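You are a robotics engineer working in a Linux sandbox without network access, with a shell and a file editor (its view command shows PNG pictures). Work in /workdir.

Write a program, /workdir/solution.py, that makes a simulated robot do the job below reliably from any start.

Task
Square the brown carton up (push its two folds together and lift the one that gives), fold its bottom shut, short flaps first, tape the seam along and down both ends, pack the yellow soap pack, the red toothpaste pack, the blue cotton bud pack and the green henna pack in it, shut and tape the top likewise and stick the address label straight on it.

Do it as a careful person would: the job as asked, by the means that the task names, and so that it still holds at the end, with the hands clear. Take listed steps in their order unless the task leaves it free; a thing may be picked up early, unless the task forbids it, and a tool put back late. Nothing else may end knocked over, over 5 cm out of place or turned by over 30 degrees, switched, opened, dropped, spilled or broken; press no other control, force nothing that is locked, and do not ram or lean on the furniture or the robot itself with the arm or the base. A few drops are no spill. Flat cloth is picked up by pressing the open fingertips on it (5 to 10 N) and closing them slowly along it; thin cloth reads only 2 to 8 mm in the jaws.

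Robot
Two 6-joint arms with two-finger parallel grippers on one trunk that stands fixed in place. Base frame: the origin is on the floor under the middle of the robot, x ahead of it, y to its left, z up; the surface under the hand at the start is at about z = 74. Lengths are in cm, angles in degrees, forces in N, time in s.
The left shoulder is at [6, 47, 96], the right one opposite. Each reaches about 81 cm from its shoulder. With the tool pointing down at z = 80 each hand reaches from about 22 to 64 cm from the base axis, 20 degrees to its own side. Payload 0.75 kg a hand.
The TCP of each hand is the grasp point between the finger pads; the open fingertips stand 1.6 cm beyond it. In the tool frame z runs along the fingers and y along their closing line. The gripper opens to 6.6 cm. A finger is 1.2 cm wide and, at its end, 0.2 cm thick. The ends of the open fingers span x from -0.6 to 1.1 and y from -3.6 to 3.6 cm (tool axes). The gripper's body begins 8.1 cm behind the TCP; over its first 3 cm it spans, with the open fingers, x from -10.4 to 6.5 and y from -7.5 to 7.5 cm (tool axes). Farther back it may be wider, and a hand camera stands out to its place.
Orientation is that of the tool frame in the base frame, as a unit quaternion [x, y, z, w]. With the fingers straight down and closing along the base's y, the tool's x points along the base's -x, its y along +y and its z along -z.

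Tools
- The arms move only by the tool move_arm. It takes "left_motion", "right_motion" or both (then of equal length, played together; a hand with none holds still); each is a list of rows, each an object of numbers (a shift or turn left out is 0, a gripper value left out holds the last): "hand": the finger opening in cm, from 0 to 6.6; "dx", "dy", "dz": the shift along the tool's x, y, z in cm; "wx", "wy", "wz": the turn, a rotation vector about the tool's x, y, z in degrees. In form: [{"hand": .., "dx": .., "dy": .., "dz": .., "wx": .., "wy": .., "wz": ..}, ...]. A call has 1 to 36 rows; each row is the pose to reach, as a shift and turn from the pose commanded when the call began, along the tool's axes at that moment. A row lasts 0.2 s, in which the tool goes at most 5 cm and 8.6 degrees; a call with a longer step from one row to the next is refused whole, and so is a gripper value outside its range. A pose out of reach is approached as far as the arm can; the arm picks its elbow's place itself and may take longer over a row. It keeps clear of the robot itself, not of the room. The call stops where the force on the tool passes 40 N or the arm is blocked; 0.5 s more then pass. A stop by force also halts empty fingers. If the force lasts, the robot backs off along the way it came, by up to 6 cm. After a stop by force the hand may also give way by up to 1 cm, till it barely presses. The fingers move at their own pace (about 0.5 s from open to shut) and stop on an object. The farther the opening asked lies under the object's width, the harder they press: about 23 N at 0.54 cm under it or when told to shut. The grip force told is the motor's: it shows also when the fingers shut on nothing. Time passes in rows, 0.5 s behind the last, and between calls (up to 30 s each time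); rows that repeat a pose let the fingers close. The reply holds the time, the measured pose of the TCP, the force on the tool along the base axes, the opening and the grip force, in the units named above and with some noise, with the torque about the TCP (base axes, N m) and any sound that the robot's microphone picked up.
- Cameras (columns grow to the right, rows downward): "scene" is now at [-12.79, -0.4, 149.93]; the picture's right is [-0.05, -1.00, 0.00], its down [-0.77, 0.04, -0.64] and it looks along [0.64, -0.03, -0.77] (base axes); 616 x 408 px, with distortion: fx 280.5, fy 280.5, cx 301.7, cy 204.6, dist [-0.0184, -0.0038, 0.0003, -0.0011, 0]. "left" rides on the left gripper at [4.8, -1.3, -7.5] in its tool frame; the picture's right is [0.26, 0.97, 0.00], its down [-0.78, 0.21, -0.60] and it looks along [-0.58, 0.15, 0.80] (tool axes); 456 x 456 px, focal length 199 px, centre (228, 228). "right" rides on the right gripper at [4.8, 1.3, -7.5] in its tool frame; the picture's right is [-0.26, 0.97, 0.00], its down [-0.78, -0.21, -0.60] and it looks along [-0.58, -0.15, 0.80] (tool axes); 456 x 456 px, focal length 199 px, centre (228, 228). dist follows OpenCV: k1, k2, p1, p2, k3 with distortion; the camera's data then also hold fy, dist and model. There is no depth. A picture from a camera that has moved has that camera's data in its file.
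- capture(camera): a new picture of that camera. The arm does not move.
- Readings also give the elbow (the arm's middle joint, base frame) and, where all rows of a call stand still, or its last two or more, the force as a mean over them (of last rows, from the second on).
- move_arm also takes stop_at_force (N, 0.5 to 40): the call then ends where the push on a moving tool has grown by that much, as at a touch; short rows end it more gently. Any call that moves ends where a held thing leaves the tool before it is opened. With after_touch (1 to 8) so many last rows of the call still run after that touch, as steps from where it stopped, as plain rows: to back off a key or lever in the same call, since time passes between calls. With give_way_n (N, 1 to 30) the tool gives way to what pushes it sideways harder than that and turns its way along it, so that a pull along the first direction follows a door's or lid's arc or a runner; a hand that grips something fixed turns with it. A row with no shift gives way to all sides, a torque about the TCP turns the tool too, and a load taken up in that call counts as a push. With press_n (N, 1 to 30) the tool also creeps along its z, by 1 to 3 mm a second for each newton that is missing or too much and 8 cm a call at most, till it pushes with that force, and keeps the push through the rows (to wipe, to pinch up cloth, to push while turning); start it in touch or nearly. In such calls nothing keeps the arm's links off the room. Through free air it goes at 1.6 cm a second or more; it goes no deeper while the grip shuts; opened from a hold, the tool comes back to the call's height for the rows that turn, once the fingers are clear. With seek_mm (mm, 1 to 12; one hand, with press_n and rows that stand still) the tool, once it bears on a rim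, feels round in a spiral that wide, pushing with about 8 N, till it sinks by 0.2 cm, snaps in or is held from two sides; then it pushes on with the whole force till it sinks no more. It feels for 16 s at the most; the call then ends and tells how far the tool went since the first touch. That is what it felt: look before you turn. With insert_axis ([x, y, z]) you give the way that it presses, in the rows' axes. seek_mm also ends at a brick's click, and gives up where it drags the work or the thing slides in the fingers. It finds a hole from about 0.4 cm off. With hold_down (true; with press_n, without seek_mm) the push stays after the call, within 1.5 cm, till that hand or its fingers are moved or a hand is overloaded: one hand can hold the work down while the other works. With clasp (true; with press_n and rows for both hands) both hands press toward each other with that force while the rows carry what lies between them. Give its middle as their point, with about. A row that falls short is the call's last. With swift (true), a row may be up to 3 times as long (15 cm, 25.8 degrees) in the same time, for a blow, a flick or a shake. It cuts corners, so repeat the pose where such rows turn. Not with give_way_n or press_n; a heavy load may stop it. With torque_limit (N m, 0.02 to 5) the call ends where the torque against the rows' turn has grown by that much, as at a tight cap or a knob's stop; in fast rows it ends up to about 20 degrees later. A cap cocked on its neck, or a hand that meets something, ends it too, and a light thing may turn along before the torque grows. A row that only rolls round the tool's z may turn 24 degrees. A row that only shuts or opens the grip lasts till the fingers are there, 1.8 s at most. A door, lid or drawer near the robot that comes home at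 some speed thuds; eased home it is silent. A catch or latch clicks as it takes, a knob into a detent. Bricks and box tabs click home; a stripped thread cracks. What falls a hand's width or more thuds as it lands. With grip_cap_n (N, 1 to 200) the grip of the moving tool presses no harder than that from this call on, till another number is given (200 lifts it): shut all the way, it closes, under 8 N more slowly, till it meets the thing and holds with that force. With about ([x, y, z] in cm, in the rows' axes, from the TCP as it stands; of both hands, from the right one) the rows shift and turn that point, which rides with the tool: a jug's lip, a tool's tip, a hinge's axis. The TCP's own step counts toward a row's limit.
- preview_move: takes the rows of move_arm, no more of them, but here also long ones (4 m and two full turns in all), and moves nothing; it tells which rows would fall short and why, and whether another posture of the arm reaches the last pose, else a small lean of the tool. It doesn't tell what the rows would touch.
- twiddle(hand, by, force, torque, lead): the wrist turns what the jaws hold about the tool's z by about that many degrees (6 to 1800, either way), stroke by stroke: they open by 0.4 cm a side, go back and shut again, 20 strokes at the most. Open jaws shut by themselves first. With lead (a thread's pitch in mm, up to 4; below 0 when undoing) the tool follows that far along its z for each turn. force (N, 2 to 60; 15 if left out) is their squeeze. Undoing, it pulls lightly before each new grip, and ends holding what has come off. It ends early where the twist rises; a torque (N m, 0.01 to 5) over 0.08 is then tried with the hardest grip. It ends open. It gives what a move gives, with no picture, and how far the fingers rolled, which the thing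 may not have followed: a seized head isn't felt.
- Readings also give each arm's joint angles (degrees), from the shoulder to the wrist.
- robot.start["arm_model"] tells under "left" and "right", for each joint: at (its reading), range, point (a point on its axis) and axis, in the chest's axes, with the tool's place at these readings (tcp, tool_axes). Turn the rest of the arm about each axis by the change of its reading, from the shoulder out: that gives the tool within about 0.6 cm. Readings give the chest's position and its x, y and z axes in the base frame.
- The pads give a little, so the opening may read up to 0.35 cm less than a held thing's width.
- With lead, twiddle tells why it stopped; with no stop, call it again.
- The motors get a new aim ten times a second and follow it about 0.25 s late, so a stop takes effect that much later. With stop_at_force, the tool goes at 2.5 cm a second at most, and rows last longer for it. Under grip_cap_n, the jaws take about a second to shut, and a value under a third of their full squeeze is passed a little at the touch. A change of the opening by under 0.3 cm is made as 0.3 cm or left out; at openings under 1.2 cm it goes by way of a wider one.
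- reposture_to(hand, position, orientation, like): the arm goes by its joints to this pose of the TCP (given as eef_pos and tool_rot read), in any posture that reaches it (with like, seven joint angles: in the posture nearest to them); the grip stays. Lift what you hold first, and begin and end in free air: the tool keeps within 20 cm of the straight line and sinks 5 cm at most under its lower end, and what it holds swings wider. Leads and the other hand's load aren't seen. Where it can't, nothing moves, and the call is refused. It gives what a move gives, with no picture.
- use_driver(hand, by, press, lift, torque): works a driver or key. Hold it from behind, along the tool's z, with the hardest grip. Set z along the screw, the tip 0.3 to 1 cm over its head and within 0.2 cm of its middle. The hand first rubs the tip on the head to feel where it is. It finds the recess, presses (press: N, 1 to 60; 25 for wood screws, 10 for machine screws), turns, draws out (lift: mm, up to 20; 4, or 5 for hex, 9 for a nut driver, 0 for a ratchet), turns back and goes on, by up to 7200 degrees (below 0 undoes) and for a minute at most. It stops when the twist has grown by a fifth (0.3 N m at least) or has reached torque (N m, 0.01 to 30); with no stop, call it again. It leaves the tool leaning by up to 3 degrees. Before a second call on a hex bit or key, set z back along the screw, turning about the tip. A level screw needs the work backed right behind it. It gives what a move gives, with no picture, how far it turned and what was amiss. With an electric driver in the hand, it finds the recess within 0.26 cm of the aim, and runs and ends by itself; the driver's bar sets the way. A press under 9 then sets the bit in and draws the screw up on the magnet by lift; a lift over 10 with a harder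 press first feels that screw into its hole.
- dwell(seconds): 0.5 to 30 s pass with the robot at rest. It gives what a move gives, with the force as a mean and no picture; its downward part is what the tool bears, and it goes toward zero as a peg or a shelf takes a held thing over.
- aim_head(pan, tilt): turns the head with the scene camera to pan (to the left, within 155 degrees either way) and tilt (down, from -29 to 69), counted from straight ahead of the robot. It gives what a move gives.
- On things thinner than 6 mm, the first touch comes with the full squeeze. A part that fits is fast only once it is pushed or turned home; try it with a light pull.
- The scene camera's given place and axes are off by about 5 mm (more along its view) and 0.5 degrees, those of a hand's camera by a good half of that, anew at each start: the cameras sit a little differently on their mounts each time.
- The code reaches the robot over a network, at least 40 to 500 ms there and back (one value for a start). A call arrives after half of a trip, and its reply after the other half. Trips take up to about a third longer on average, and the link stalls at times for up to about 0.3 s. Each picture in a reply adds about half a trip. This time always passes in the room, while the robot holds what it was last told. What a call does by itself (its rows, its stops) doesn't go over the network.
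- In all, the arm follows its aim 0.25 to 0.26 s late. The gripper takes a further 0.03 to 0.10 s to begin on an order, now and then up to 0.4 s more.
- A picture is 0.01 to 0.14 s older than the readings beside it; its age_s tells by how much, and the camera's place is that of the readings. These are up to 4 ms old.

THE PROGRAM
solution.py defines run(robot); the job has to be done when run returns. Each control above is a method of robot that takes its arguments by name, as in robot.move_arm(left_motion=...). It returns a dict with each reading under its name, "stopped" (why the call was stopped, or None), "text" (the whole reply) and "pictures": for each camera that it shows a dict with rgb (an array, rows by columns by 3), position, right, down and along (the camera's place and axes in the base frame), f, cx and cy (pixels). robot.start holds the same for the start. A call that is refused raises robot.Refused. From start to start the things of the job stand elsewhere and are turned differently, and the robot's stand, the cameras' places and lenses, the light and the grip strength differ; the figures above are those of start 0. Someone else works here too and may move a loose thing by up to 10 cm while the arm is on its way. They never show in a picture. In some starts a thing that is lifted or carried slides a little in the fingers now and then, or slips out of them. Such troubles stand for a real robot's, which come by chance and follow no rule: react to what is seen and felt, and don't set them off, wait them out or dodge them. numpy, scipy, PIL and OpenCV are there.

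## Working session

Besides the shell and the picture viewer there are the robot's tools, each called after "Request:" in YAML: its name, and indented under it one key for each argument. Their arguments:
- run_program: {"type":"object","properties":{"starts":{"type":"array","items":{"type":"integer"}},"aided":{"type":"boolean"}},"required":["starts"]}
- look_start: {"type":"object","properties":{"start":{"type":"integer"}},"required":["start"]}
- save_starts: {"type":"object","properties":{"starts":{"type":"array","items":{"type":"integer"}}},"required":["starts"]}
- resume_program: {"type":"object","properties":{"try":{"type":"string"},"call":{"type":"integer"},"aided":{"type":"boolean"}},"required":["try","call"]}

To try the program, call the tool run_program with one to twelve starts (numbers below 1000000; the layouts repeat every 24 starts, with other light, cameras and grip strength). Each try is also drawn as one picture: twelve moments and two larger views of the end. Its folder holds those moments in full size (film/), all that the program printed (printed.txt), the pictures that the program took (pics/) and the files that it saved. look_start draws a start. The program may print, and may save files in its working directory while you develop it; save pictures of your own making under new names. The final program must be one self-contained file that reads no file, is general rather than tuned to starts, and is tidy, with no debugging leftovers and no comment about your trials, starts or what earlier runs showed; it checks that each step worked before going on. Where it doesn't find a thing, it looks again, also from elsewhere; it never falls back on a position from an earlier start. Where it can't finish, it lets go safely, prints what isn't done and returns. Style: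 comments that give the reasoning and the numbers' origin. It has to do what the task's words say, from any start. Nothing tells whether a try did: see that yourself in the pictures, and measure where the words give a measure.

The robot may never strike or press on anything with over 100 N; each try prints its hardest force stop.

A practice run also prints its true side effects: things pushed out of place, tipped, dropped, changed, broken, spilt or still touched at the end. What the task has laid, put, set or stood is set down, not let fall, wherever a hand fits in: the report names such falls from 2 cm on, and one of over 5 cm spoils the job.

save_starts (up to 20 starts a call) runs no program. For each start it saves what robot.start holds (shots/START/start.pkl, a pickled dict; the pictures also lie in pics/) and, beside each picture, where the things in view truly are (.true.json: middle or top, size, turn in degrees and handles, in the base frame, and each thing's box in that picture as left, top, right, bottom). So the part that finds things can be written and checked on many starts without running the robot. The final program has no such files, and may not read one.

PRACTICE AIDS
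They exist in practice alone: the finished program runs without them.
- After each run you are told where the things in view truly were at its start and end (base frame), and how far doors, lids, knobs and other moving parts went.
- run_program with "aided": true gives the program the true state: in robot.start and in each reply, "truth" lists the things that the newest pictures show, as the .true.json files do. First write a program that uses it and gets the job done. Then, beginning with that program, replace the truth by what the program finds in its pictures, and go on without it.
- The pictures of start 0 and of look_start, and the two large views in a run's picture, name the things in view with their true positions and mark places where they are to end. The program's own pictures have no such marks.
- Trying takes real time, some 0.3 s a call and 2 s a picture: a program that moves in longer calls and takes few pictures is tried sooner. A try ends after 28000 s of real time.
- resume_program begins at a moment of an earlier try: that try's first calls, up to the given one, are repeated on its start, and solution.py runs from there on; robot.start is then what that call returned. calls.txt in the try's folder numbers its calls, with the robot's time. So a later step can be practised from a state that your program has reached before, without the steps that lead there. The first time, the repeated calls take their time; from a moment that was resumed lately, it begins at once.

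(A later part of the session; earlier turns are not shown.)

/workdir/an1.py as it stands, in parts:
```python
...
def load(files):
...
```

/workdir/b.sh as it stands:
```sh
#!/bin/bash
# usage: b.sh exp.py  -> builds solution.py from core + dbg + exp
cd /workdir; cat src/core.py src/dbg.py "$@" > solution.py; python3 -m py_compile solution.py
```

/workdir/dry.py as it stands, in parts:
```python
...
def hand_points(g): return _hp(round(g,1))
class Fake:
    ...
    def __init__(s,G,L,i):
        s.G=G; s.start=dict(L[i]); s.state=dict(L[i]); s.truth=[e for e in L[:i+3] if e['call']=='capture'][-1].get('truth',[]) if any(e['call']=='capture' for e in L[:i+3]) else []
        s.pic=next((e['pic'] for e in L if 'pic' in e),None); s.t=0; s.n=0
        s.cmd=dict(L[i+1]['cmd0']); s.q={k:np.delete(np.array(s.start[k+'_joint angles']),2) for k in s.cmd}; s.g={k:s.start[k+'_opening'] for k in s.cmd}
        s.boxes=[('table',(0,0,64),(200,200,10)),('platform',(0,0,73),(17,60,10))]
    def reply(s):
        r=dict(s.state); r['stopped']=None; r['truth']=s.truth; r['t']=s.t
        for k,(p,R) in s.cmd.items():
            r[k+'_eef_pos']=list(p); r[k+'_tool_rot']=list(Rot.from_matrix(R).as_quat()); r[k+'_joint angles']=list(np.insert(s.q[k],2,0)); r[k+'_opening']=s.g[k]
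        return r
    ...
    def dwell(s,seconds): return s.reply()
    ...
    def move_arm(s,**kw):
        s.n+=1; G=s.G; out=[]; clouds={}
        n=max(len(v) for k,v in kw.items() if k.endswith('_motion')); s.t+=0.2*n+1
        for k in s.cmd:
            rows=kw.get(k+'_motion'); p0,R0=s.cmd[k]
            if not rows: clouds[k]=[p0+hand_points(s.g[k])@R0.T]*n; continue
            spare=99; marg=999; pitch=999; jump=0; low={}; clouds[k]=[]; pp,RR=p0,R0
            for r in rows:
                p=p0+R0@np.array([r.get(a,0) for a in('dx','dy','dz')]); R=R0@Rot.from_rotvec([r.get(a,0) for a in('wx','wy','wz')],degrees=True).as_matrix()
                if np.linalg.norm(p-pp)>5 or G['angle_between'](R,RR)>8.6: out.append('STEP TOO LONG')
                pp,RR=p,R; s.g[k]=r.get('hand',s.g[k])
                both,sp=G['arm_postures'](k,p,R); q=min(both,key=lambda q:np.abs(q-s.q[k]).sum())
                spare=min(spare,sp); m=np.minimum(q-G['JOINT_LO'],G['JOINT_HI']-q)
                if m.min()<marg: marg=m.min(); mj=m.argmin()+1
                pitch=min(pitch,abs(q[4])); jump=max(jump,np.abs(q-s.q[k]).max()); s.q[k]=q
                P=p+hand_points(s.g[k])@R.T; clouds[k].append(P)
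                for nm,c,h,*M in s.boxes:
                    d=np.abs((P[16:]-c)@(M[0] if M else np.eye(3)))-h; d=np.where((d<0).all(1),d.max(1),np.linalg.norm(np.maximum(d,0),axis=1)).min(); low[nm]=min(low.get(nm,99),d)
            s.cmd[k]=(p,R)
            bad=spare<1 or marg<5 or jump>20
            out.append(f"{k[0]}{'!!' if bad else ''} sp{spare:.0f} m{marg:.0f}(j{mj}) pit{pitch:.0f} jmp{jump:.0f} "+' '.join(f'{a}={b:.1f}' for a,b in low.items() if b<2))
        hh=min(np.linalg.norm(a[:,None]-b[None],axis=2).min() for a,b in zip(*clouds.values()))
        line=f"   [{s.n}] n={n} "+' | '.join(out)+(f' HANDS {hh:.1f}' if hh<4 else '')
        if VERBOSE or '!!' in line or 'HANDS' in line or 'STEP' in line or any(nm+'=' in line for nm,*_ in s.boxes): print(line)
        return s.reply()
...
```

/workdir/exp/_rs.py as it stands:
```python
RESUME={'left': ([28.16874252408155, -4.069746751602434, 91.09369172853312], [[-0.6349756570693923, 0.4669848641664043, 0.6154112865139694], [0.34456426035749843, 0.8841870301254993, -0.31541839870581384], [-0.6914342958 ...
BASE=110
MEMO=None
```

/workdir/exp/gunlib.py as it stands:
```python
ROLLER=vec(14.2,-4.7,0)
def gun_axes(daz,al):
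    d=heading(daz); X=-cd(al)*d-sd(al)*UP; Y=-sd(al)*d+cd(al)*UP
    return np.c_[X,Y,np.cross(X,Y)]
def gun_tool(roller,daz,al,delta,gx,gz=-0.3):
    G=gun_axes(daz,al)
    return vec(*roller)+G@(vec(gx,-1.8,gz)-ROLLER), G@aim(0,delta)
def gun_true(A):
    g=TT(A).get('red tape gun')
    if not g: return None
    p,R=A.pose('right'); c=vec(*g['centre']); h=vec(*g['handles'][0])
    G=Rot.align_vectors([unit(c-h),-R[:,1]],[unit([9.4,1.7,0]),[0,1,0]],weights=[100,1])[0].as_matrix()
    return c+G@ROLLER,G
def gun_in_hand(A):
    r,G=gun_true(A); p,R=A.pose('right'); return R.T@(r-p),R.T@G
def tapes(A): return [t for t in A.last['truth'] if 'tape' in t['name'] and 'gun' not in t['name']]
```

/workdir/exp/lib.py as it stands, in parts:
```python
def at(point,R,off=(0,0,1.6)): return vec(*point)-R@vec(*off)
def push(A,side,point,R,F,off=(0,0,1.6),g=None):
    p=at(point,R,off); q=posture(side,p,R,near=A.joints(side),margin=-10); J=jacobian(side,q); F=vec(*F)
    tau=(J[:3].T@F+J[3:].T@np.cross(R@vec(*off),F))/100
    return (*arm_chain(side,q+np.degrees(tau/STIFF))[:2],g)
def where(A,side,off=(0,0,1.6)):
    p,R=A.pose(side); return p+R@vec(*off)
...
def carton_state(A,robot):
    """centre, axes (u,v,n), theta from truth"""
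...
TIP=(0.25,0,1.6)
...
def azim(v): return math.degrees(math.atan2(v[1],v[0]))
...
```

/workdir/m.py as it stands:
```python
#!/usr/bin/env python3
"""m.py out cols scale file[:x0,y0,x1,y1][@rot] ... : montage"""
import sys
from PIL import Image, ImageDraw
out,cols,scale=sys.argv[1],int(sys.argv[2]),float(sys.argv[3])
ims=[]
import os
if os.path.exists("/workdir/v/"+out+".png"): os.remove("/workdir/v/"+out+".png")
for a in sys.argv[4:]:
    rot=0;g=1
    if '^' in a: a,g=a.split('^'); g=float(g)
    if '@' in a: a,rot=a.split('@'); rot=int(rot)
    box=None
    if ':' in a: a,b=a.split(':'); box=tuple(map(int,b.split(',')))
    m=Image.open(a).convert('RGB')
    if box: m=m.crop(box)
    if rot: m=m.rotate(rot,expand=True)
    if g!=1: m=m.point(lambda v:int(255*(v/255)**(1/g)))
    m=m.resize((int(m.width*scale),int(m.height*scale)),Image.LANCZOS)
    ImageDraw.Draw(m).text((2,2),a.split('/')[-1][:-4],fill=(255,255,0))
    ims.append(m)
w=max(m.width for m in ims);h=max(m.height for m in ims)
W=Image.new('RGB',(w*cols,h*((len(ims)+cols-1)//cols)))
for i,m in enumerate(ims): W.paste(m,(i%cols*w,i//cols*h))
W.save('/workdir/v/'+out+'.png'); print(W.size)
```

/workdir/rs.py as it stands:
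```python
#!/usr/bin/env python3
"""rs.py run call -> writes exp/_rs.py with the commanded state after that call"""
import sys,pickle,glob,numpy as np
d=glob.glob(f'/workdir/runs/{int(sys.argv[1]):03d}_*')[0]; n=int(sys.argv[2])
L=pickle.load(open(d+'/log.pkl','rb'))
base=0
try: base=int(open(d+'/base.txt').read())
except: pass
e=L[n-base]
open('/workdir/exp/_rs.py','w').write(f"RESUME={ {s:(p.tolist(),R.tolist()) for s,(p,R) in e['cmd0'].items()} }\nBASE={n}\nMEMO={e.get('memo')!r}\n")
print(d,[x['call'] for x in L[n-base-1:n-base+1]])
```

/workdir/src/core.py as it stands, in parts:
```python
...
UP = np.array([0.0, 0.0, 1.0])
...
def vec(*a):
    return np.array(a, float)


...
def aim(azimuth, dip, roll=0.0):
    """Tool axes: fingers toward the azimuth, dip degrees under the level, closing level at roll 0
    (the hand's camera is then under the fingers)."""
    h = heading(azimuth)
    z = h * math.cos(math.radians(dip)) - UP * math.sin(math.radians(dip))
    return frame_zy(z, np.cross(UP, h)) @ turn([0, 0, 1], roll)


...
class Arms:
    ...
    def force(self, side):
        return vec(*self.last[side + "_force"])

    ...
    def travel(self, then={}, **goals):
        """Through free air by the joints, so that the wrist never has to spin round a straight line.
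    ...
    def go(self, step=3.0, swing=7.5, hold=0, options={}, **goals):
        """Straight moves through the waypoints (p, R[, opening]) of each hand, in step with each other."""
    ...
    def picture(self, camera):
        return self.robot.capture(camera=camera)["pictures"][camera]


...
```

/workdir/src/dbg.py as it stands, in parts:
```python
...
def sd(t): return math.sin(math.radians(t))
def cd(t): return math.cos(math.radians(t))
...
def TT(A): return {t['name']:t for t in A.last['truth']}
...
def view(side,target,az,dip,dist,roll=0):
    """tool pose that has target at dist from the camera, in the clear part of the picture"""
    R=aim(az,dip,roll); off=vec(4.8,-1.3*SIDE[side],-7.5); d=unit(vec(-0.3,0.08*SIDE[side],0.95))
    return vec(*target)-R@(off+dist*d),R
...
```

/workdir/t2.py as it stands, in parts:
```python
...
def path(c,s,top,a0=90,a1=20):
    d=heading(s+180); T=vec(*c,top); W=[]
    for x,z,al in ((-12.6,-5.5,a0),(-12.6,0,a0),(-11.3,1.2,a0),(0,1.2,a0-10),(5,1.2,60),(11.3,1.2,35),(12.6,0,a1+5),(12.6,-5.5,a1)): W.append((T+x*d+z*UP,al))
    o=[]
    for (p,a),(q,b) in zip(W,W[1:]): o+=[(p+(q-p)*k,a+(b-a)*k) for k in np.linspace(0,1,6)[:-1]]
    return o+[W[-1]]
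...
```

View /workdir/v/t.png

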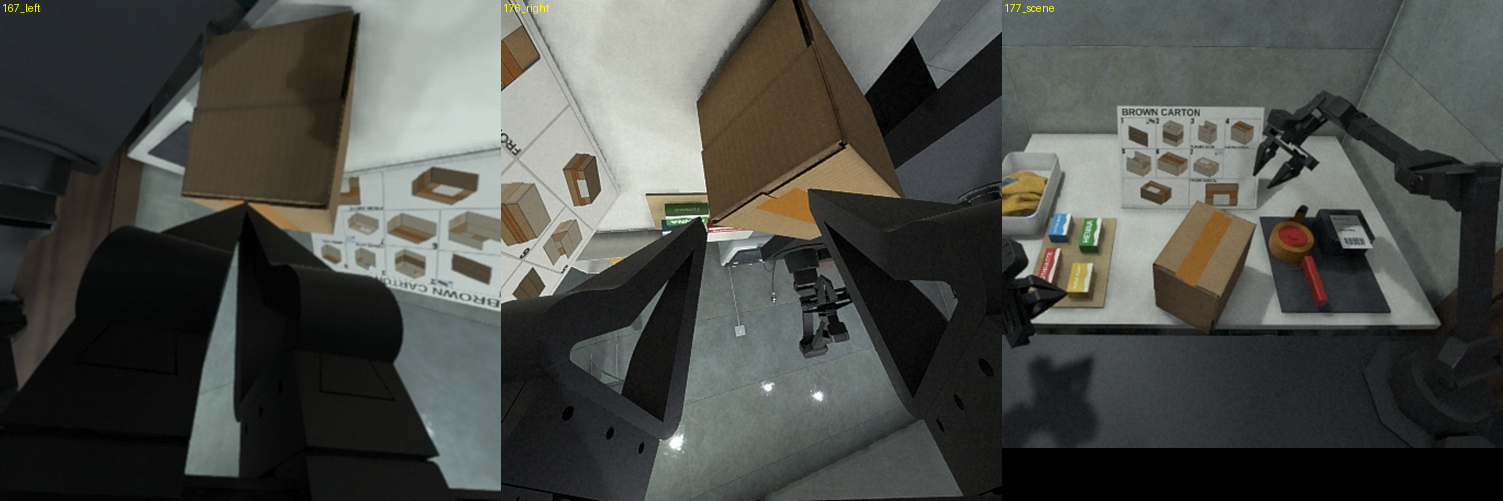

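```bash
cd /workdir
python3 - <<'EOF'
s=open('dry.py').read()
s=s.replace("if not rows: clouds[k]=[p0+hand_points(s.g[k])@R0.T]*n; continue","HP=lambda: np.r_[hand_points(s.g[k]),s.carry.get(k,np.zeros((0,3)))]\n            if not rows: clouds[k]=[p0+HP()@R0.T]*n; continue")
s=s.replace("P=p+hand_points(s.g[k])@R.T;","P=p+HP()@R.T;")
s=s.replace("s.G=G; s.start","s.carry={}; s.G=G; s.start")
open('dry.py','w').write(s)
EOF
cat >> exp/gunlib.py <<'EOF'
def carry_gun(robot,off,H):
    if type(robot.r).__name__!='Fake': return
    P=[(3.6+5.3*cd(a),1+5.3*sd(a),z) for a in range(0,360,20) for z in (-2.9,2.9)]+[(x,y,z) for x in (-15,-11,-7) for y in (-2.9,-.7) for z in (-1.5,1.5)]+[(x,y,z) for x in (4,7,10,13,14.5) for y in (-5.6,-3,-0.7) for z in (-2.9,2.9)]
    robot.r.carry['right']=off+(np.array(P)-ROLLER)@H.T
EOF
cat > exp/e22.py <<'EOF'
def exp(A,robot):
    fake=type(robot.r).__name__=='Fake'
    c,M,th=carton_state(A,robot); u=M[:,0]; d=-u; n=np.cross(UP,u); top=c+5.15*UP; daz=azim(d)
    A.go(left=(A.cmd['left'][0]-1.1*UP,None))
    off,H=vec(12.5,3.5,14.2),aim(0,38,180).T; carry_gun(robot,off,H)
    def T(x,z,al,F=vec(0,0,0),y=0): return push(A,'right',top+x*d+z*UP+y*n,gun_axes(daz,al)@H.T,F,off)
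    def tell(tag):
        g=gun_true(A); m=where(A,'right',off)-top
        if g and not fake: e=g[0]-top; print(tag,A.last['stopped'] or '',vec(e@d,e@n,e[2]),'m',vec(m@d,m@n,m[2]),'al',round(math.degrees(math.atan2(-g[1][2,0],-g[1][:,0]@d))),TT(A).get('brown carton',{}).get('centre'))
    A.travel(then=dict(right=[T(-15,-5,110),T(0,1,80),T(11,1,35),T(13,-5,10)]),right=[T(-17,6,110)]); A.picture('scene'); A.last=robot.dwell(seconds=0.5); tell('above')
    if not fake: off,H=gun_in_hand(A); print(off)
    A.go(step=1.5,right=T(-15,-3.5,110,y=0.5)); tell('pre')
    A.go(step=0.7,right=T(-12.55,-3.5,110,3*d)); tell('press')
    A.go(step=0.7,right=T(-12.55,0,110,3*d)); tell('up1')
    A.go(step=0.7,right=T(-12.55,2,105,3*d)); tell('up2')
    A.go(step=0.7,right=T(-12,3.0,100,2*d)); tell('up3')
    A.go(step=0.7,right=T(-10,2.6,95)); tell('corner')
    for x,al in ((-8,90),(2,80)): A.go(step=1,right=T(x,1.5,al,-3*UP)); tell(x)
    A.go(left=[(A.cmd['left'][0]+2*UP+2*d,None),(A.cmd['left'][0]+3*UP+3*d+12*n,None,0)])
    R=aim(azim(u)-55,40); P=top+3*u+5.8*n
    A.travel(left=(at(P+3*UP+4*n,R,TIP),R,0)); A.go(step=1,left=[(at(P+2*UP,R,TIP),R,0),push(A,'left',P,R,-8*UP,TIP)]); print(where(A,'left',TIP)-P); tell('held')
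    A.last=robot.dwell(seconds=0.5)
    A.go(step=1,right=T(6,1.5,60,-3*UP)); tell(6)
    A.go(step=1,right=T(11,1.5,30,-2*UP)); tell(11)
    A.go(step=1,right=T(13,1.5,22,-2*UP)); tell(13)
    A.go(step=0.7,right=T(14,0.5,15)); tell('corner')
    A.go(step=0.7,right=T(13.3,-1,10)); tell('down0')
    A.go(step=0.7,right=T(12.3,-2,10,-1*d)); tell('down1')
    A.go(step=1,right=T(12.3,-5.5,10,-2*d)); tell('down2'); A.picture('scene')
    A.go(step=1,right=T(17,-5.5,10)); tell('off'); A.picture('scene')
    A.go(right=T(17,6,25)); tell('up')
    A.go(left=(A.cmd['left'][0]+vec(-2,8,6),None))
    A.travel(right=[T(5,12,50,y=-12),T(0,12,70,y=-25)]); A.picture('scene')
    A.go(left=(A.cmd['left'][0]+vec(0,12,3),None))
    if not fake: off,H=gun_in_hand(A); print(off)
    R=H.T; P=vec(43.8,-34.2,77.7)+ROLLER
    A.travel(right=(at(P+10*UP,R,off),R)); A.go(step=1,right=(at(P-0.3*UP,R,off),R))
    A.go(hold=2,right=(None,None,5)); A.go(right=(A.cmd['right'][0]-4*R[:,2]+8*UP,R))
    if fake: robot.r.carry={}
    A.travel(right=view('right',top+11*u-3*UP,120,50,22)); A.picture('right'); A.picture('scene')
    A.last=robot.dwell(seconds=0.5);A.last=robot.dwell(seconds=0.5)
EOF
python3 rs.py 35 94; ./b.sh exp/_rs.py exp/lib.py exp/gunlib.py exp/e22.py; python3 dry.py 35 94 2>&1| grep  '^   \[\|Error\|Reach'
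```

```text
/workdir/runs/035_start2 ['dwell', 'dwell']
   [2] n=26 r!! sp0 m9(j3) pit25 jmp6 
   [3] n=6 r!! sp0 m23(j3) pit82 jmp14 
   [12] n=11 l sp12 m42(j2) pit1 jmp7  HANDS 2.8
   [13] n=9 l sp11 m36(j2) pit34 jmp1  HANDS 2.9
   [14] n=11 r sp12 m64(j5) pit55 jmp3  HANDS 3.0
   [15] n=15 r sp9 m43(j2) pit63 jmp3  HANDS 3.5
   [27] n=11 r sp38 m27(j3) pit34 jmp4 table=-0.1 roll=-2.8 handle=-0.7
   [28] n=3 r sp38 m29(j4) pit52 jmp0 table=-0.1 roll=-0.2 handle=-0.1
   [29] n=4 r sp40 m22(j3) pit35 jmp11 roll=-2.6 handle=-0.4
```

```bash
cd /workdir; sed -i 's/right=\[T(-17,6,110)\]/right=[T(-16.5,5,92)]/; s/T(-15,-3.5,110,y=0.5)/T(-15,-3.5,106,y=0.5)/; s/-3.5,110,3/-3.5,108,3/; s/0,110,3/0,106,3/; s/2,105,3/2,103,3/' exp/e22.py;  ./b.sh exp/_rs.py exp/lib.py exp/gunlib.py exp/e22.py; python3 dry.py 35 94 -v 2>&1| grep  '^   \[\|Error\|Reach' | head -9
```

```text
   [1] n=1 l sp14 m42(j2) pit43 jmp2 
   [2] n=22 r sp2 m38(j3) pit25 jmp6 
   [3] n=7 r sp2 m35(j2) pit78 jmp2 
   [4] n=6 r sp4 m36(j2) pit76 jmp1 
   [5] n=6 r sp4 m39(j2) pit76 jmp1 
   [6] n=4 r sp3 m40(j2) pit80 jmp1 
   [7] n=3 r sp3 m43(j2) pit79 jmp1 
   [8] n=4 r sp4 m47(j2) pit71 jmp3 
   [9] n=4 r sp6 m54(j2) pit63 jmp3 
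```

Request:
resume_program:
  try: "runs/035_start2"
  call: 94
  aided: true

```text
start 2: the program ran to its end; ended at 261 s after 41 calls; force stops 0; side effects: none; picture: runs/040_start2/film.png
truly, at the start (base frame, cm): brown carton middle [42.7, 1.5, 74.2], turned -90.0 degrees; yellow soap pack middle [35.3, 21.8, 76.4], turned 0.0 degrees; brown carton inside top [38.5, 1.5, 81.8], turned -90.0 degrees; red toothpaste pack middle [37.6, 30.8, 76.4], turned 0.0 degrees; blue cotton bud pack middle [52.8, 30.8, 76.6], turned 0.0 degrees; green henna pack middle [50.3, 21.8, 76.5], turned 0.0 degrees; address label middle [47.3, -48.0, 82.3], turned -90.0 degrees; beige parts board middle [43.8, 25.8, 74.4], turned -90.0 degrees; brown carton back bottom flap middle [34.1, -13.5, 75.1], turned to 0.0 degrees (shut 90.0, open 0.0); brown carton back wall middle [42.7, -13.5, 75.1], turned to 178.0 degrees (shut 90.0, open 0.0); brown carton front bottom flap middle [34.1, 1.5, 74.2], turned to 0.0 degrees (shut 90.0, open 0.0); brown carton left bottom flap middle [34.5, 5.0, 74.8], turned to 0.0 degrees (shut 90.0, open 0.0); brown carton left wall middle [42.7, 5.0, 74.8], turned to 2.0 degrees (shut 90.0, open 0.0); brown carton back top flap middle [51.4, -13.5, 75.1], turned to 0.0 degrees (shut 90.0, open 0.0); brown carton front top flap middle [51.4, 1.5, 74.2], turned to 0.0 degrees (shut 90.0, open 0.0); brown carton left top flap middle [51.0, 5.0, 74.8], turned to 0.0 degrees (shut 90.0, open 0.0)
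truly, at the end (base frame, cm): brown carton middle [31.5, -14.6, 86.4], turned -29.0 degrees; yellow soap pack middle [35.4, 22.1, 76.4], turned 0.0 degrees; brown carton inside top [35.3, -7.9, 90.6], turned -29.0 degrees; red toothpaste pack middle [37.6, 30.8, 76.4], turned 0.0 degrees; blue cotton bud pack middle [52.8, 30.8, 76.6], turned 0.0 degrees; green henna pack middle [50.3, 21.8, 76.5], turned 0.0 degrees; address label middle [47.3, -48.0, 82.3], turned -90.0 degrees; brown carton right wall middle [45.3, -13.5, 86.4], turned to 87.5 degrees (shut 90.0, open 0.0); brown carton right bottom flap middle [42.1, -11.6, 90.4], turned to 96.5 degrees (shut 90.0, open 0.0); brown carton front bottom flap middle [33.4, -11.3, 91.2], turned to 90.5 degrees (shut 90.0, open 0.0); brown carton back wall middle [39.6, -1.5, 86.4], turned to 92.5 degrees (shut 90.0, open 0.0); brown carton right top flap middle [45.3, -13.5, 78.2], turned to 1.1 degrees (shut 90.0, open 0.0); brown carton back bottom flap middle [37.7, -4.9, 91.2], turned to 90.5 degrees (shut 90.0, open 0.0); red tape gun middle [43.9, -34.4, 77.7], turned 0.0 degrees; brown carton left bottom flap middle [28.9, -4.6, 89.9], turned to 104.1 degrees (shut 90.0, open 0.0); brown carton left wall middle [25.8, -2.6, 86.4], turned to 87.5 degrees (shut 90.0, open 0.0)
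truly, parts that move: brown carton back bottom flap turns from 90 (shut) to 0 (open) degrees: 0 at the start, 0 to 90.5 on the way, 90.5 at the end; brown carton back wall turns from 90 (shut) to 0 (open) degrees: 178 at the start, 92.5 to 178 on the way, 92.5 at the end; brown carton front bottom flap turns from 90 (shut) to 0 (open) degrees: 0 at the start, 0 to 90.7 on the way, 90.5 at the end; brown carton left bottom flap turns from 90 (shut) to 0 (open) degrees: 0 at the start, 0 to 104.2 on the way, 104.1 at the end; brown carton left wall turns from 90 (shut) to 0 (open) degrees: 2 at the start, 2 to 87.5 on the way, 87.5 at the end; brown carton back top flap turns from 90 (shut) to 0 (open) degrees: 0 at the start, 0 to 0 on the way, 0 at the end; brown carton front top flap turns from 90 (shut) to 0 (open) degrees: 0 at the start, 0 to 0.3 on the way, 0.3 at the end; brown carton left top flap turns from 90 (shut) to 0 (open) degrees: 0 at the start, 0 to 0 on the way, -0 at the end
carton [35.8 -8.4 86.4] u [0.88, -0.47, -0.0] v [-0.0, 0.0, -1.0] 87.4 res 0.1 bbf=80 bw=93 fbf=82 lbf=104 ltf=-0 lw=87 rbf=97
above  [-16.4  -0.3   4.7] m [-16.4  -0.4   4.7] al 94 [31.9, -15.0, 86.4]
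[12.4  3.5 14.3]
pre  [-15.    0.2  -3.4] m [-15.    0.2  -3.4] al 106 [31.9, -15.0, 86.4]
press  [-12.8  -0.5  -5.3] m [-12.6  -0.4  -5.1] al 108 [31.8, -15.0, 86.4]
up1  [-12.6  -0.5  -2.4] m [-12.1  -0.6  -2.1] al 106 [31.5, -14.9, 86.6]
up2  [-12.5  -0.4  -0.4] m [-12.   -0.4  -0.1] al 103 [31.5, -14.9, 86.6]
up3  [-10.5   0.2   1.6] m [-10.4   0.2   1.6] al 102 [31.9, -15.0, 86.4]
corner  [-10.   -0.7   1.2] m [-9.9 -0.5  1.3] al 96 [31.9, -15.0, 86.4]
-8  [-8.1 -0.1  0.9] m [-8.2 -0.1  1. ] al 91 [31.9, -15.0, 86.4]
2  [ 2.2 -0.3  1. ] m [ 1.8 -0.1  1.1] al 81 [31.9, -15.0, 86.4]
[ 0.3 -0.1  0.9]
held  [ 2.1 -0.5  1. ] m [ 1.9 -0.1  1.1] al 80 [31.6, -14.6, 86.4]
6  [ 5.8 -0.9  1.1] m [ 5.4 -0.4  1.6] al 60 [31.6, -14.6, 86.4]
11  [ 9.8 -1.2  1.4] m [10.5 -0.5  1.2] al 27 [31.6, -14.6, 86.4]
13  [13.1 -1.4 -0.8] m [13.1 -0.6  0. ] al 24 [31.6, -14.6, 86.4]
corner  [13.6 -1.1 -1. ] m [13.8 -0.1 -0.4] al 16 [31.6, -14.6, 86.4]
down0  [12.9 -1.1 -2.4] m [13.1 -0.1 -1.6] al 12 [31.6, -14.6, 86.4]
down1  [12.8 -1.  -3.8] m [12.9 -0.1 -2.7] al 13 [31.6, -14.6, 86.4]
down2  [12.8 -1.3 -7.1] m [12.8 -0.  -5.8] al 13 [31.6, -14.7, 86.4]
off  [16.5 -1.  -7.3] m [16.5 -0.  -6.1] al 13 [31.6, -14.7, 86.4]
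up  [17.4 -1.1  2.8] m [17.1 -0.2  4. ] al 26 [31.6, -14.7, 86.4]
[12.5  4.6 14.2]
```

```bash
cd /workdir; P=runs/040_start2/pics; python3 m.py t 2 1.6 $(ls $P/*right.png | tail -1):100,0,456,300 $(ls $P/*scene.png | tail -1):200,100,556,400
```

```text
(1138, 480)
```

View /workdir/v/t.png

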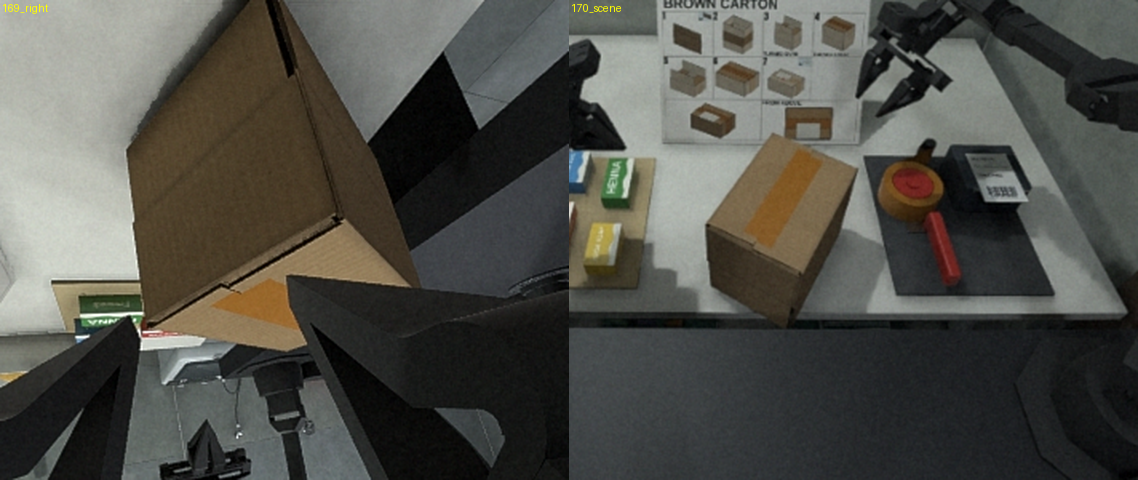

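```bash
cd /workdir; python3 m.py t 3 3 $(ls runs/039_start2/pics/*scene.png | tail -1):270,170,400,310 $(ls runs/040_start2/pics/*scene.png | tail -1):270,170,400,310 $(ls runs/040_start2/pics/*right.png | tail -1):180,110,330,250; ls v; grep -l . runs/00[1-5]*/printed.txt; ls runs | head -12
```

```text
(1350, 420)
a.png
b.png
out.png
t.png
runs/003_start0/printed.txt
runs/004_start0/printed.txt
runs/005_start0/printed.txt
002_start1
003_start0
004_start0
005_start0
006_start2
007_start2
008_start3
009_start3
010_start0
011_start3
012_start3
013_start3
```

View /workdir/v/t.png

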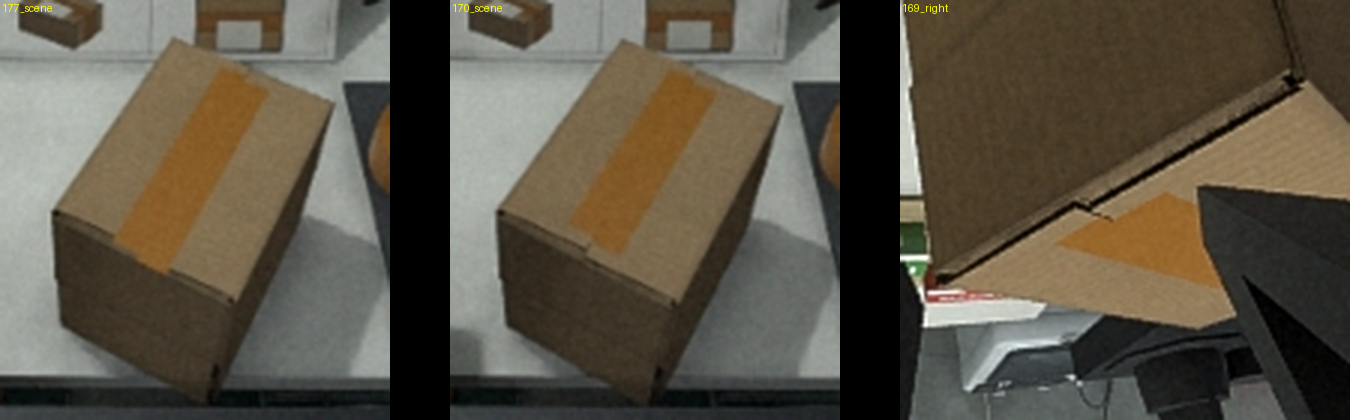

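```bash
cd /workdir; grep -n dwell runs/040_start2/calls.txt | tail -5; cat > exp/e23.py <<'EOF'
def exp(A,robot):
    fake=type(robot.r).__name__=='Fake'
    c,M,th=carton_state(A,robot); u=M[:,0]; d=-u; n=np.cross(UP,u); top=c+5.15*UP; daz=azim(d)
    off,H=vec(12.5,3.5,14.2),aim(0,38,180).T; A.last=robot.dwell(seconds=0.5)
    if not fake: H=gun_in_hand(A)[1]
    carry_gun(robot,off,H)
    def T(x,z,al,F=vec(0,0,0),y=0.5): return push(A,'right',top+x*d+z*UP+y*n,gun_axes(daz,al)@H.T,F,off)
    def tell(tag):
        g=gun_true(A); m=where(A,'right',off)-top
        if g and not fake: e=g[0]-top; print(tag,A.last['stopped'] or '',vec(e@d,e@n,e[2]),'m',vec(m@d,m@n,m[2]),'al',round(math.degrees(math.atan2(-g[1][2,0],-g[1][:,0]@d))),TT(A).get('brown carton',{}).get('centre'),A.force('right')@d)
    R=aim(azim(u)-55,40); P=top+3*u+5.8*n
    Lp=lambda f: push(A,'left',P,R,-12*UP+f*d,TIP)
    A.go(step=1,right=T(6,1.5,60,-5*UP+2*d),left=Lp(0)); tell(6)
    A.go(step=0.7,right=T(11,1.5,30,-5*UP+2*d)); tell(11)
    A.go(step=0.4,right=T(12.2,1.3,22,-5*UP+2*d)); tell(12)
    A.go(step=0.4,right=T(12.5,0.5,18,-4*UP-3*d),left=Lp(2)); tell('corner')
    A.go(step=0.4,right=T(12.5,-0.5,15,-2*UP-7*d),left=Lp(6)); tell('down0')
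    A.go(step=0.5,right=T(12.5,-2,12,-2*UP-8*d)); tell('down1')
    A.go(step=0.5,right=T(12.5,-4.5,12,-2*UP-8*d)); tell('down2')
    A.go(step=1,right=T(17,-4.5,10),left=Lp(0)); tell('off')
    A.go(right=T(17,6,25)); tell('up')
    A.travel(right=[T(5,12,50,y=-12),T(0,12,70,y=-25)]); A.picture('scene')
    A.last=robot.dwell(seconds=0.5);A.last=robot.dwell(seconds=0.5)
EOF

```

```text
94:94 182.4 s dwell
99:99 190.4 s dwell
111:111 214.8 s dwell
134:134 259.5 s dwell
135:135 260.7 s dwell
```

```bash
cd /workdir; python3 rs.py 40 111; ./b.sh exp/_rs.py exp/lib.py exp/gunlib.py exp/e23.py; python3 dry.py 40 111 2>&1| grep  '^   \[\|Error\|Reach'
```

```text
/workdir/runs/040_start2 ['dwell', 'move_arm']
   [1] n=12 l sp11 m36(j2) pit34 jmp2  | r sp12 m63(j2) pit55 jmp3  HANDS 2.8
   [2] n=21 r sp9 m42(j2) pit63 jmp2  HANDS 3.5
   [5] n=6 l sp12 m36(j2) pit35 jmp0  | r sp8 m27(j2) pit90 jmp0  HANDS 2.7
   [6] n=5 r sp7 m24(j2) pit92 jmp1  HANDS 2.8
   [7] n=6 r sp8 m21(j2) pit92 jmp1  HANDS 3.9
```

Request:
resume_program:
  try: "runs/040_start2"
  call: 111
  aided: true

```text
start 2: the program ran to its end; ended at 243 s after 15 calls; force stops 2, the hardest at 40 N; side effects: pk gun is still touched; parcel back bottom is still touched; picture: runs/041_start2/film.png
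truly, at the start (base frame, cm): brown carton middle [42.7, 1.5, 74.2], turned -90.0 degrees; yellow soap pack middle [35.3, 21.8, 76.4], turned 0.0 degrees; brown carton inside top [38.5, 1.5, 81.8], turned -90.0 degrees; red toothpaste pack middle [37.6, 30.8, 76.4], turned 0.0 degrees; blue cotton bud pack middle [52.8, 30.8, 76.6], turned 0.0 degrees; green henna pack middle [50.3, 21.8, 76.5], turned 0.0 degrees; address label middle [47.3, -48.0, 82.3], turned -90.0 degrees; beige parts board middle [43.8, 25.8, 74.4], turned -90.0 degrees; brown carton back bottom flap middle [34.1, -13.5, 75.1], turned to 0.0 degrees (shut 90.0, open 0.0); brown carton back wall middle [42.7, -13.5, 75.1], turned to 178.0 degrees (shut 90.0, open 0.0); brown carton front bottom flap middle [34.1, 1.5, 74.2], turned to 0.0 degrees (shut 90.0, open 0.0); brown carton left bottom flap middle [34.5, 5.0, 74.8], turned to 0.0 degrees (shut 90.0, open 0.0); brown carton left wall middle [42.7, 5.0, 74.8], turned to 2.0 degrees (shut 90.0, open 0.0); brown carton back top flap middle [51.4, -13.5, 75.1], turned to 0.0 degrees (shut 90.0, open 0.0); brown carton front top flap middle [51.4, 1.5, 74.2], turned to 0.0 degrees (shut 90.0, open 0.0); brown carton left top flap middle [51.0, 5.0, 74.8], turned to 0.0 degrees (shut 90.0, open 0.0)
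truly, at the end (base frame, cm): brown carton middle [32.0, -15.0, 86.4], turned -29.0 degrees; yellow soap pack middle [35.4, 22.1, 76.4], turned 0.0 degrees; brown carton inside top [35.7, -8.3, 90.6], turned -29.0 degrees; red toothpaste pack middle [37.6, 30.8, 76.4], turned 0.0 degrees; blue cotton bud pack middle [52.8, 30.8, 76.6], turned 0.0 degrees; green henna pack middle [50.3, 21.8, 76.5], turned 0.0 degrees; address label middle [47.3, -48.0, 82.3], turned -90.0 degrees; brown carton back bottom flap middle [38.1, -5.2, 91.2], turned to 90.4 degrees (shut 90.0, open 0.0); brown carton back wall middle [39.9, -1.9, 86.4], turned to 92.5 degrees (shut 90.0, open 0.0); red tape gun middle [10.5, 5.6, 91.7], turned -33.0 degrees; brown carton right bottom flap middle [42.5, -11.9, 90.4], turned to 96.5 degrees (shut 90.0, open 0.0); brown carton front bottom flap middle [33.8, -11.7, 91.2], turned to 90.5 degrees (shut 90.0, open 0.0); brown carton left bottom flap middle [29.3, -5.0, 89.9], turned to 104.2 degrees (shut 90.0, open 0.0); brown carton right wall middle [45.8, -13.8, 86.4], turned to 87.5 degrees (shut 90.0, open 0.0); brown carton left wall middle [26.2, -3.1, 86.4], turned to 87.5 degrees (shut 90.0, open 0.0); brown carton left top flap middle [26.2, -3.1, 78.2], turned to -0.0 degrees (shut 90.0, open 0.0)
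truly, parts that move: brown carton back bottom flap turns from 90 (shut) to 0 (open) degrees: 0 at the start, 0 to 90.5 on the way, 90.4 at the end; brown carton back wall turns from 90 (shut) to 0 (open) degrees: 178 at the start, 92.5 to 178 on the way, 92.5 at the end; brown carton front bottom flap turns from 90 (shut) to 0 (open) degrees: 0 at the start, 0 to 90.7 on the way, 90.5 at the end; brown carton left bottom flap turns from 90 (shut) to 0 (open) degrees: 0 at the start, 0 to 104.2 on the way, 104.2 at the end; brown carton left wall turns from 90 (shut) to 0 (open) degrees: 2 at the start, 2 to 87.5 on the way, 87.5 at the end; brown carton back top flap turns from 90 (shut) to 0 (open) degrees: 0 at the start, 0 to 0 on the way, 0 at the end; brown carton front top flap turns from 90 (shut) to 0 (open) degrees: 0 at the start, 0 to 0.2 on the way, 0.2 at the end; brown carton left top flap turns from 90 (shut) to 0 (open) degrees: 0 at the start, 0 to 0 on the way, -0 at the end
carton [35.7 -8.1 86.4] u [0.87, -0.49, 0.0] v [0.0, -0.0, -1.0] 87.5 res 0.1 bbf=90 bw=92 fbf=91 lbf=104 lw=88 rbf=96 rtf=1 rw=88
6  [ 6.4 -0.5  1.1] m [ 6.8 -0.   1.2] al 58 [31.6, -14.6, 86.4] -5.871123934049583
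11  [10.7 -0.6  1.2] m [11.8 -0.1  0.4] al 25 [31.6, -14.6, 86.4] -11.443785956632572
12  [14.2 -0.9 -2.8] m [13.8 -0.2 -1.6] al 29 [31.6, -14.6, 86.4] -14.014666840595346
corner  [12.3 -0.8 -2.6] m [12.1  0.1 -1.5] al 22 [31.6, -14.6, 86.4] -7.596744174221866
down0  [12.2 -0.8 -3.2] m [11.8  0.4 -1.5] al 20 [31.7, -14.7, 86.4] -2.222553481016355
down1  [12.  -0.2 -5.5] m [11.3  0.3 -3.2] al 19 [32.0, -15.0, 86.4] -3.6893039750608576
down2  [12.  -0.4 -7.8] m [11.2  0.3 -5.3] al 20 [32.0, -15.0, 86.4] 4.2963141083150935
off  [17.2 -0.2 -7.6] m [16.6  0.4 -5.4] al 16 [32.0, -15.0, 86.4] -18.675536953515433
up stopped in row 3 (right hand): the force on the tool passed its limit at 40 N (the readings are from after the stop); the commanded pose is now the measured one [17.3 -0.5 -7.6] m [16.6 -0.  -5.5] al 19 [32.0, -15.0, 86.4] -4.551792556645479
```

```bash
cd /workdir; python3 m.py t 1 3 $(ls runs/041_start2/pics/*scene.png | tail -1):250,160,420,320
```

```text
(510, 480)
```

View /workdir/v/t.png

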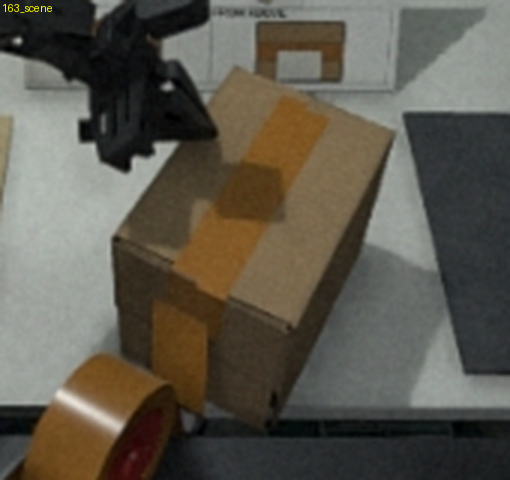

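```bash
cd /workdir
ls runs/041_start2/film; python3 - <<'EOF'
import pickle,numpy as np
L=pickle.load(open('runs/041_start2/log.pkl','rb'))
for e in L:
    if e['call']=='move_arm': print(e['n'],e['right_force'],e['right_wrist_torque'],e['right_joint angles'],e['stopped'] and e['stopped'][:60],[k for k in e if 'sound' in k or 'heard' in k])
print([k for k in L[-3]])
EOF
python3 m.py t 2 6 $(ls runs/041_start2/pics/*scene.png | tail -1):260,230,360,330 $(ls runs/040_start2/pics/*scene.png | tail -3|head -1):260,230,360,330
```

```text
00_179s.png
01_189s.png
02_189s.png
03_200s.png
04_211s.png
05_215s.png
06_215s.png
07_227s.png
08_240s.png
09_240s.png
10_240s.png
11_243s.png
3 [0.2, -11.6, -0.3] [-0.07, -0.43, 0.28] [82.8, 6.8, 0.0, 85.3, -43.4, 62.7, 21.9] None ['heard']
4 [4.4, -15.5, -1.8] [-0.22, -0.16, 0.27] [103.2, 30.3, 0.0, 73.7, -68.6, 84.3, 32.1] None ['heard']
5 [6.0, -17.9, -3.6] [0.22, 0.6, 0.24] [106.2, 38.5, 0.0, 68.7, -72.0, 88.9, 34.6] None []
6 [1.9, -12.1, -1.2] [0.21, 0.76, 0.19] [105.6, 42.1, 0.0, 67.8, -75.3, 90.7, 33.1] None []
7 [-3.2, -10.2, 0.5] [0.35, 0.88, 0.19] [105.9, 45.0, 0.0, 67.2, -77.9, 91.8, 32.5] None ['heard']
8 [-2.7, -12.3, 0.3] [0.34, 1.05, 0.15] [105.7, 48.8, 0.0, 66.7, -79.4, 92.8, 33.7] None ['heard']
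9 [-6.4, -2.6, 1.9] [0.3, 0.6, -0.37] [105.7, 51.2, 0.0, 66.6, -79.4, 92.6, 36.3] None []
10 [9.6, -21.0, -0.8] [0.18, 0.55, 0.21] [110.2, 61.1, 0.0, 49.9, -80.4, 97.5, 27.9] None []
11 [1.9, -5.9, -1.1] [0.11, 0.36, -0.07] [109.9, 58.8, 0.0, 51.3, -78.0, 96.7, 28.0] stopped in row 3 (right hand): the force on the tool passed  []
12 [5.6, -16.1, -0.9] [0.16, 0.56, 0.2] [109.3, 57.5, 0.0, 54.7, -75.4, 95.4, 28.3] stopped in row 3 (right hand): the force on the tool passed  []
['stopped', 'taken', 'truth', 'call', 'args', 'cmd0', 'n', 'pic']
(1200, 600)
```

View /workdir/v/t.png

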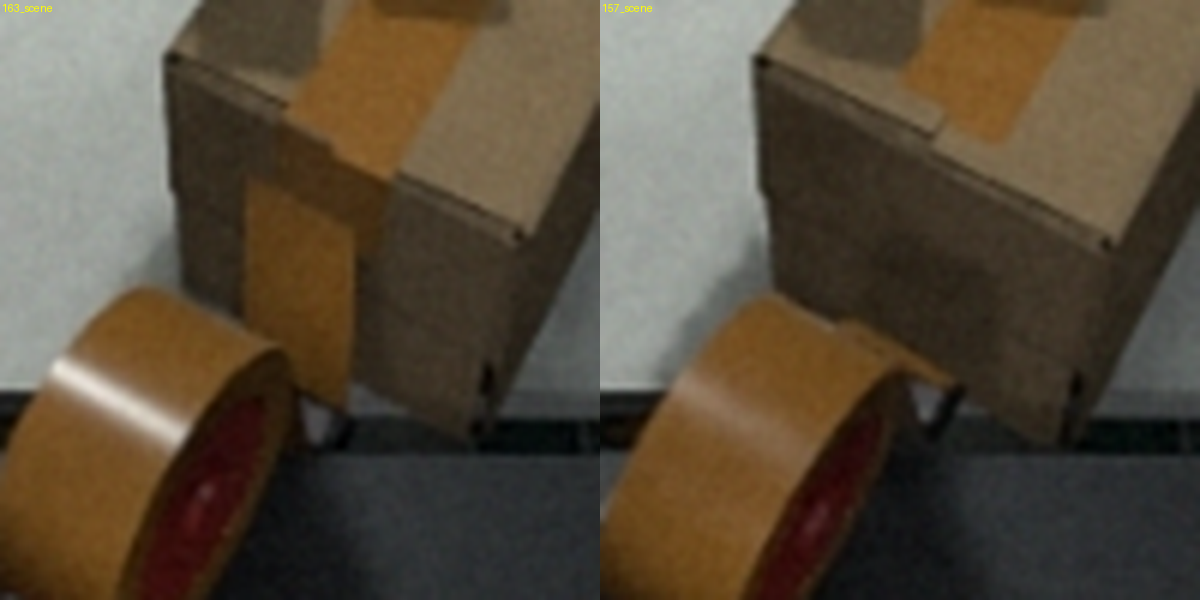

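```bash
cd /workdir; python3 - <<'EOF'
import pickle,glob,os,collections
for d in sorted(glob.glob('runs/*')):
    if not os.path.exists(d+'/log.pkl'): continue
    L=pickle.load(open(d+'/log.pkl','rb'))
    h=[(e['n'],e['heard']) for e in L if 'heard' in e]
    if h: print(d[5:8],h if int(d[5:8])>=36 else collections.Counter(str(x[1]) for x in h))
ks=collections.Counter()
for d in sorted(glob.glob('runs/*')):
    if os.path.exists(d+'/log.pkl'):
        for e in pickle.load(open(d+'/log.pkl','rb')): ks.update(k for k in e if not k.startswith(('left_','right_')))
print(ks)
EOF
```

```text
037 [(14, 'rip'), (15, 'rip'), (16, 'rip')]
038 [(7, 'rip'), (9, 'rip')]
039 [(4, 'rip'), (6, 'rip, rip'), (7, 'rip'), (8, 'rip'), (12, 'snap')]
040 [(12, 'rip'), (13, 'rip, rip'), (18, 'rip'), (19, 'rip, rip'), (26, 'snap')]
041 [(3, 'rip, rip'), (4, 'rip, rip'), (7, 'rip'), (8, 'rip')]
Counter({'stopped': 1001, 'call': 1001, 'args': 1001, 'cmd0': 1001, 'n': 1001, 'truth': 925, 't': 830, 'chest position': 830, 'chest axes': 830, 'head pan, tilt': 830, "right joints allow a turn about the tool's z of": 686, "left joints allow a turn about the tool's z of": 590, 'stops so far': 507, 'taken': 171, 'pic': 171, 'heard': 19, 'hardest press of base, trunk or arm so far': 10, 'stopped in row 2 (left hand)': 4, 'stopped in row 4 (right hand)': 4, 'stopped in row 7 (right hand)': 4, 'stopped in row 3 (right hand)': 3, 'stopped in row 3 (left hand)': 3, 'stopped in row 6 (right hand)': 3, 'stopped in row 1 (right hand)': 2, 'stopped in row 5 (left hand)': 2, 'stopped in row 9 (left hand)': 2, 'stopped in row 10 (left hand)': 2, 'the right upper arm leant on something, up to 8 N': 2, 'stopped in row 2 (right hand)': 1, 'right hand out of reach, approached as far as the arm can': 1, 'stopped in row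 5 (right hand)': 1, 'stopped in row 14 (right hand)': 1, 'the right upper arm leant on something, up to 41 N': 1, 'stopped in row 13 (right hand)': 1, 'the right upper arm leant on something, up to 4 N': 1, 'the right upper arm leant on something, up to 23 N': 1, 'the right upper arm leant on something, up to 27 N': 1, 'the right upper arm leant on something, up to 21 N': 1})
```

```bash
cd /workdir
cat > exp/e24.py <<'EOF'
def exp(A,robot):
    fake=type(robot.r).__name__=='Fake'
    c,M,th=carton_state(A,robot); u=M[:,0]; d=-u; n=np.cross(UP,u); top=c+5.15*UP; daz=azim(d)
    off,H=vec(12.5,3.5,14.2),aim(0,38,180).T; A.last=robot.dwell(seconds=0.5)
    if not fake: off,H=gun_in_hand(A)
    carry_gun(robot,off,H)
    def T(x,z,al,F=vec(0,0,0),y=0): return push(A,'right',top+x*d+z*UP+y*n,gun_axes(daz,al)@H.T,F,off)
    def tell(tag):
        g=gun_true(A); m=where(A,'right',off)-top
        if g and not fake: e=g[0]-top; print(tag,(A.last['stopped'] or '')[:30],vec(e@d,e@n,e[2]),'m',vec(m@d,m@n,m[2]),'al',round(math.degrees(math.atan2(-g[1][2,0],-g[1][:,0]@d))),TT(A).get('brown carton',{}).get('centre'),A.last.get('heard'))
    tell('start')
    for al in (28,36,44): A.go(step=0.7,swing=3,right=T(12.5,-6,al,-5*d)); tell(al)
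    A.picture('scene')
    for x,al in ((14,48),(15.5,52),(17,58)): A.go(step=0.7,swing=3,right=T(x,-5,al)); tell(al)
    A.picture('scene')
    A.go(right=T(17,6,60)); tell('up'); A.picture('scene')
    A.last=robot.dwell(seconds=0.5);A.last=robot.dwell(seconds=0.5)
EOF
python3 rs.py 41 120; ./b.sh exp/_rs.py exp/lib.py exp/gunlib.py exp/e24.py; python3 dry.py 41 120 2>&1| grep  '^   \[\|Error\|Reach'
```

```text
/workdir/runs/041_start2 ['move_arm', 'move_arm']
   [1] n=7 r sp7 m21(j2) pit84 jmp3  HANDS 3.7
   [2] n=4 r sp9 m34(j2) pit79 jmp2  HANDS 2.5
   [3] n=4 r sp10 m40(j2) pit73 jmp2  HANDS 2.0
   [4] n=6 r sp10 m45(j2) pit72 jmp1  HANDS 2.1
```

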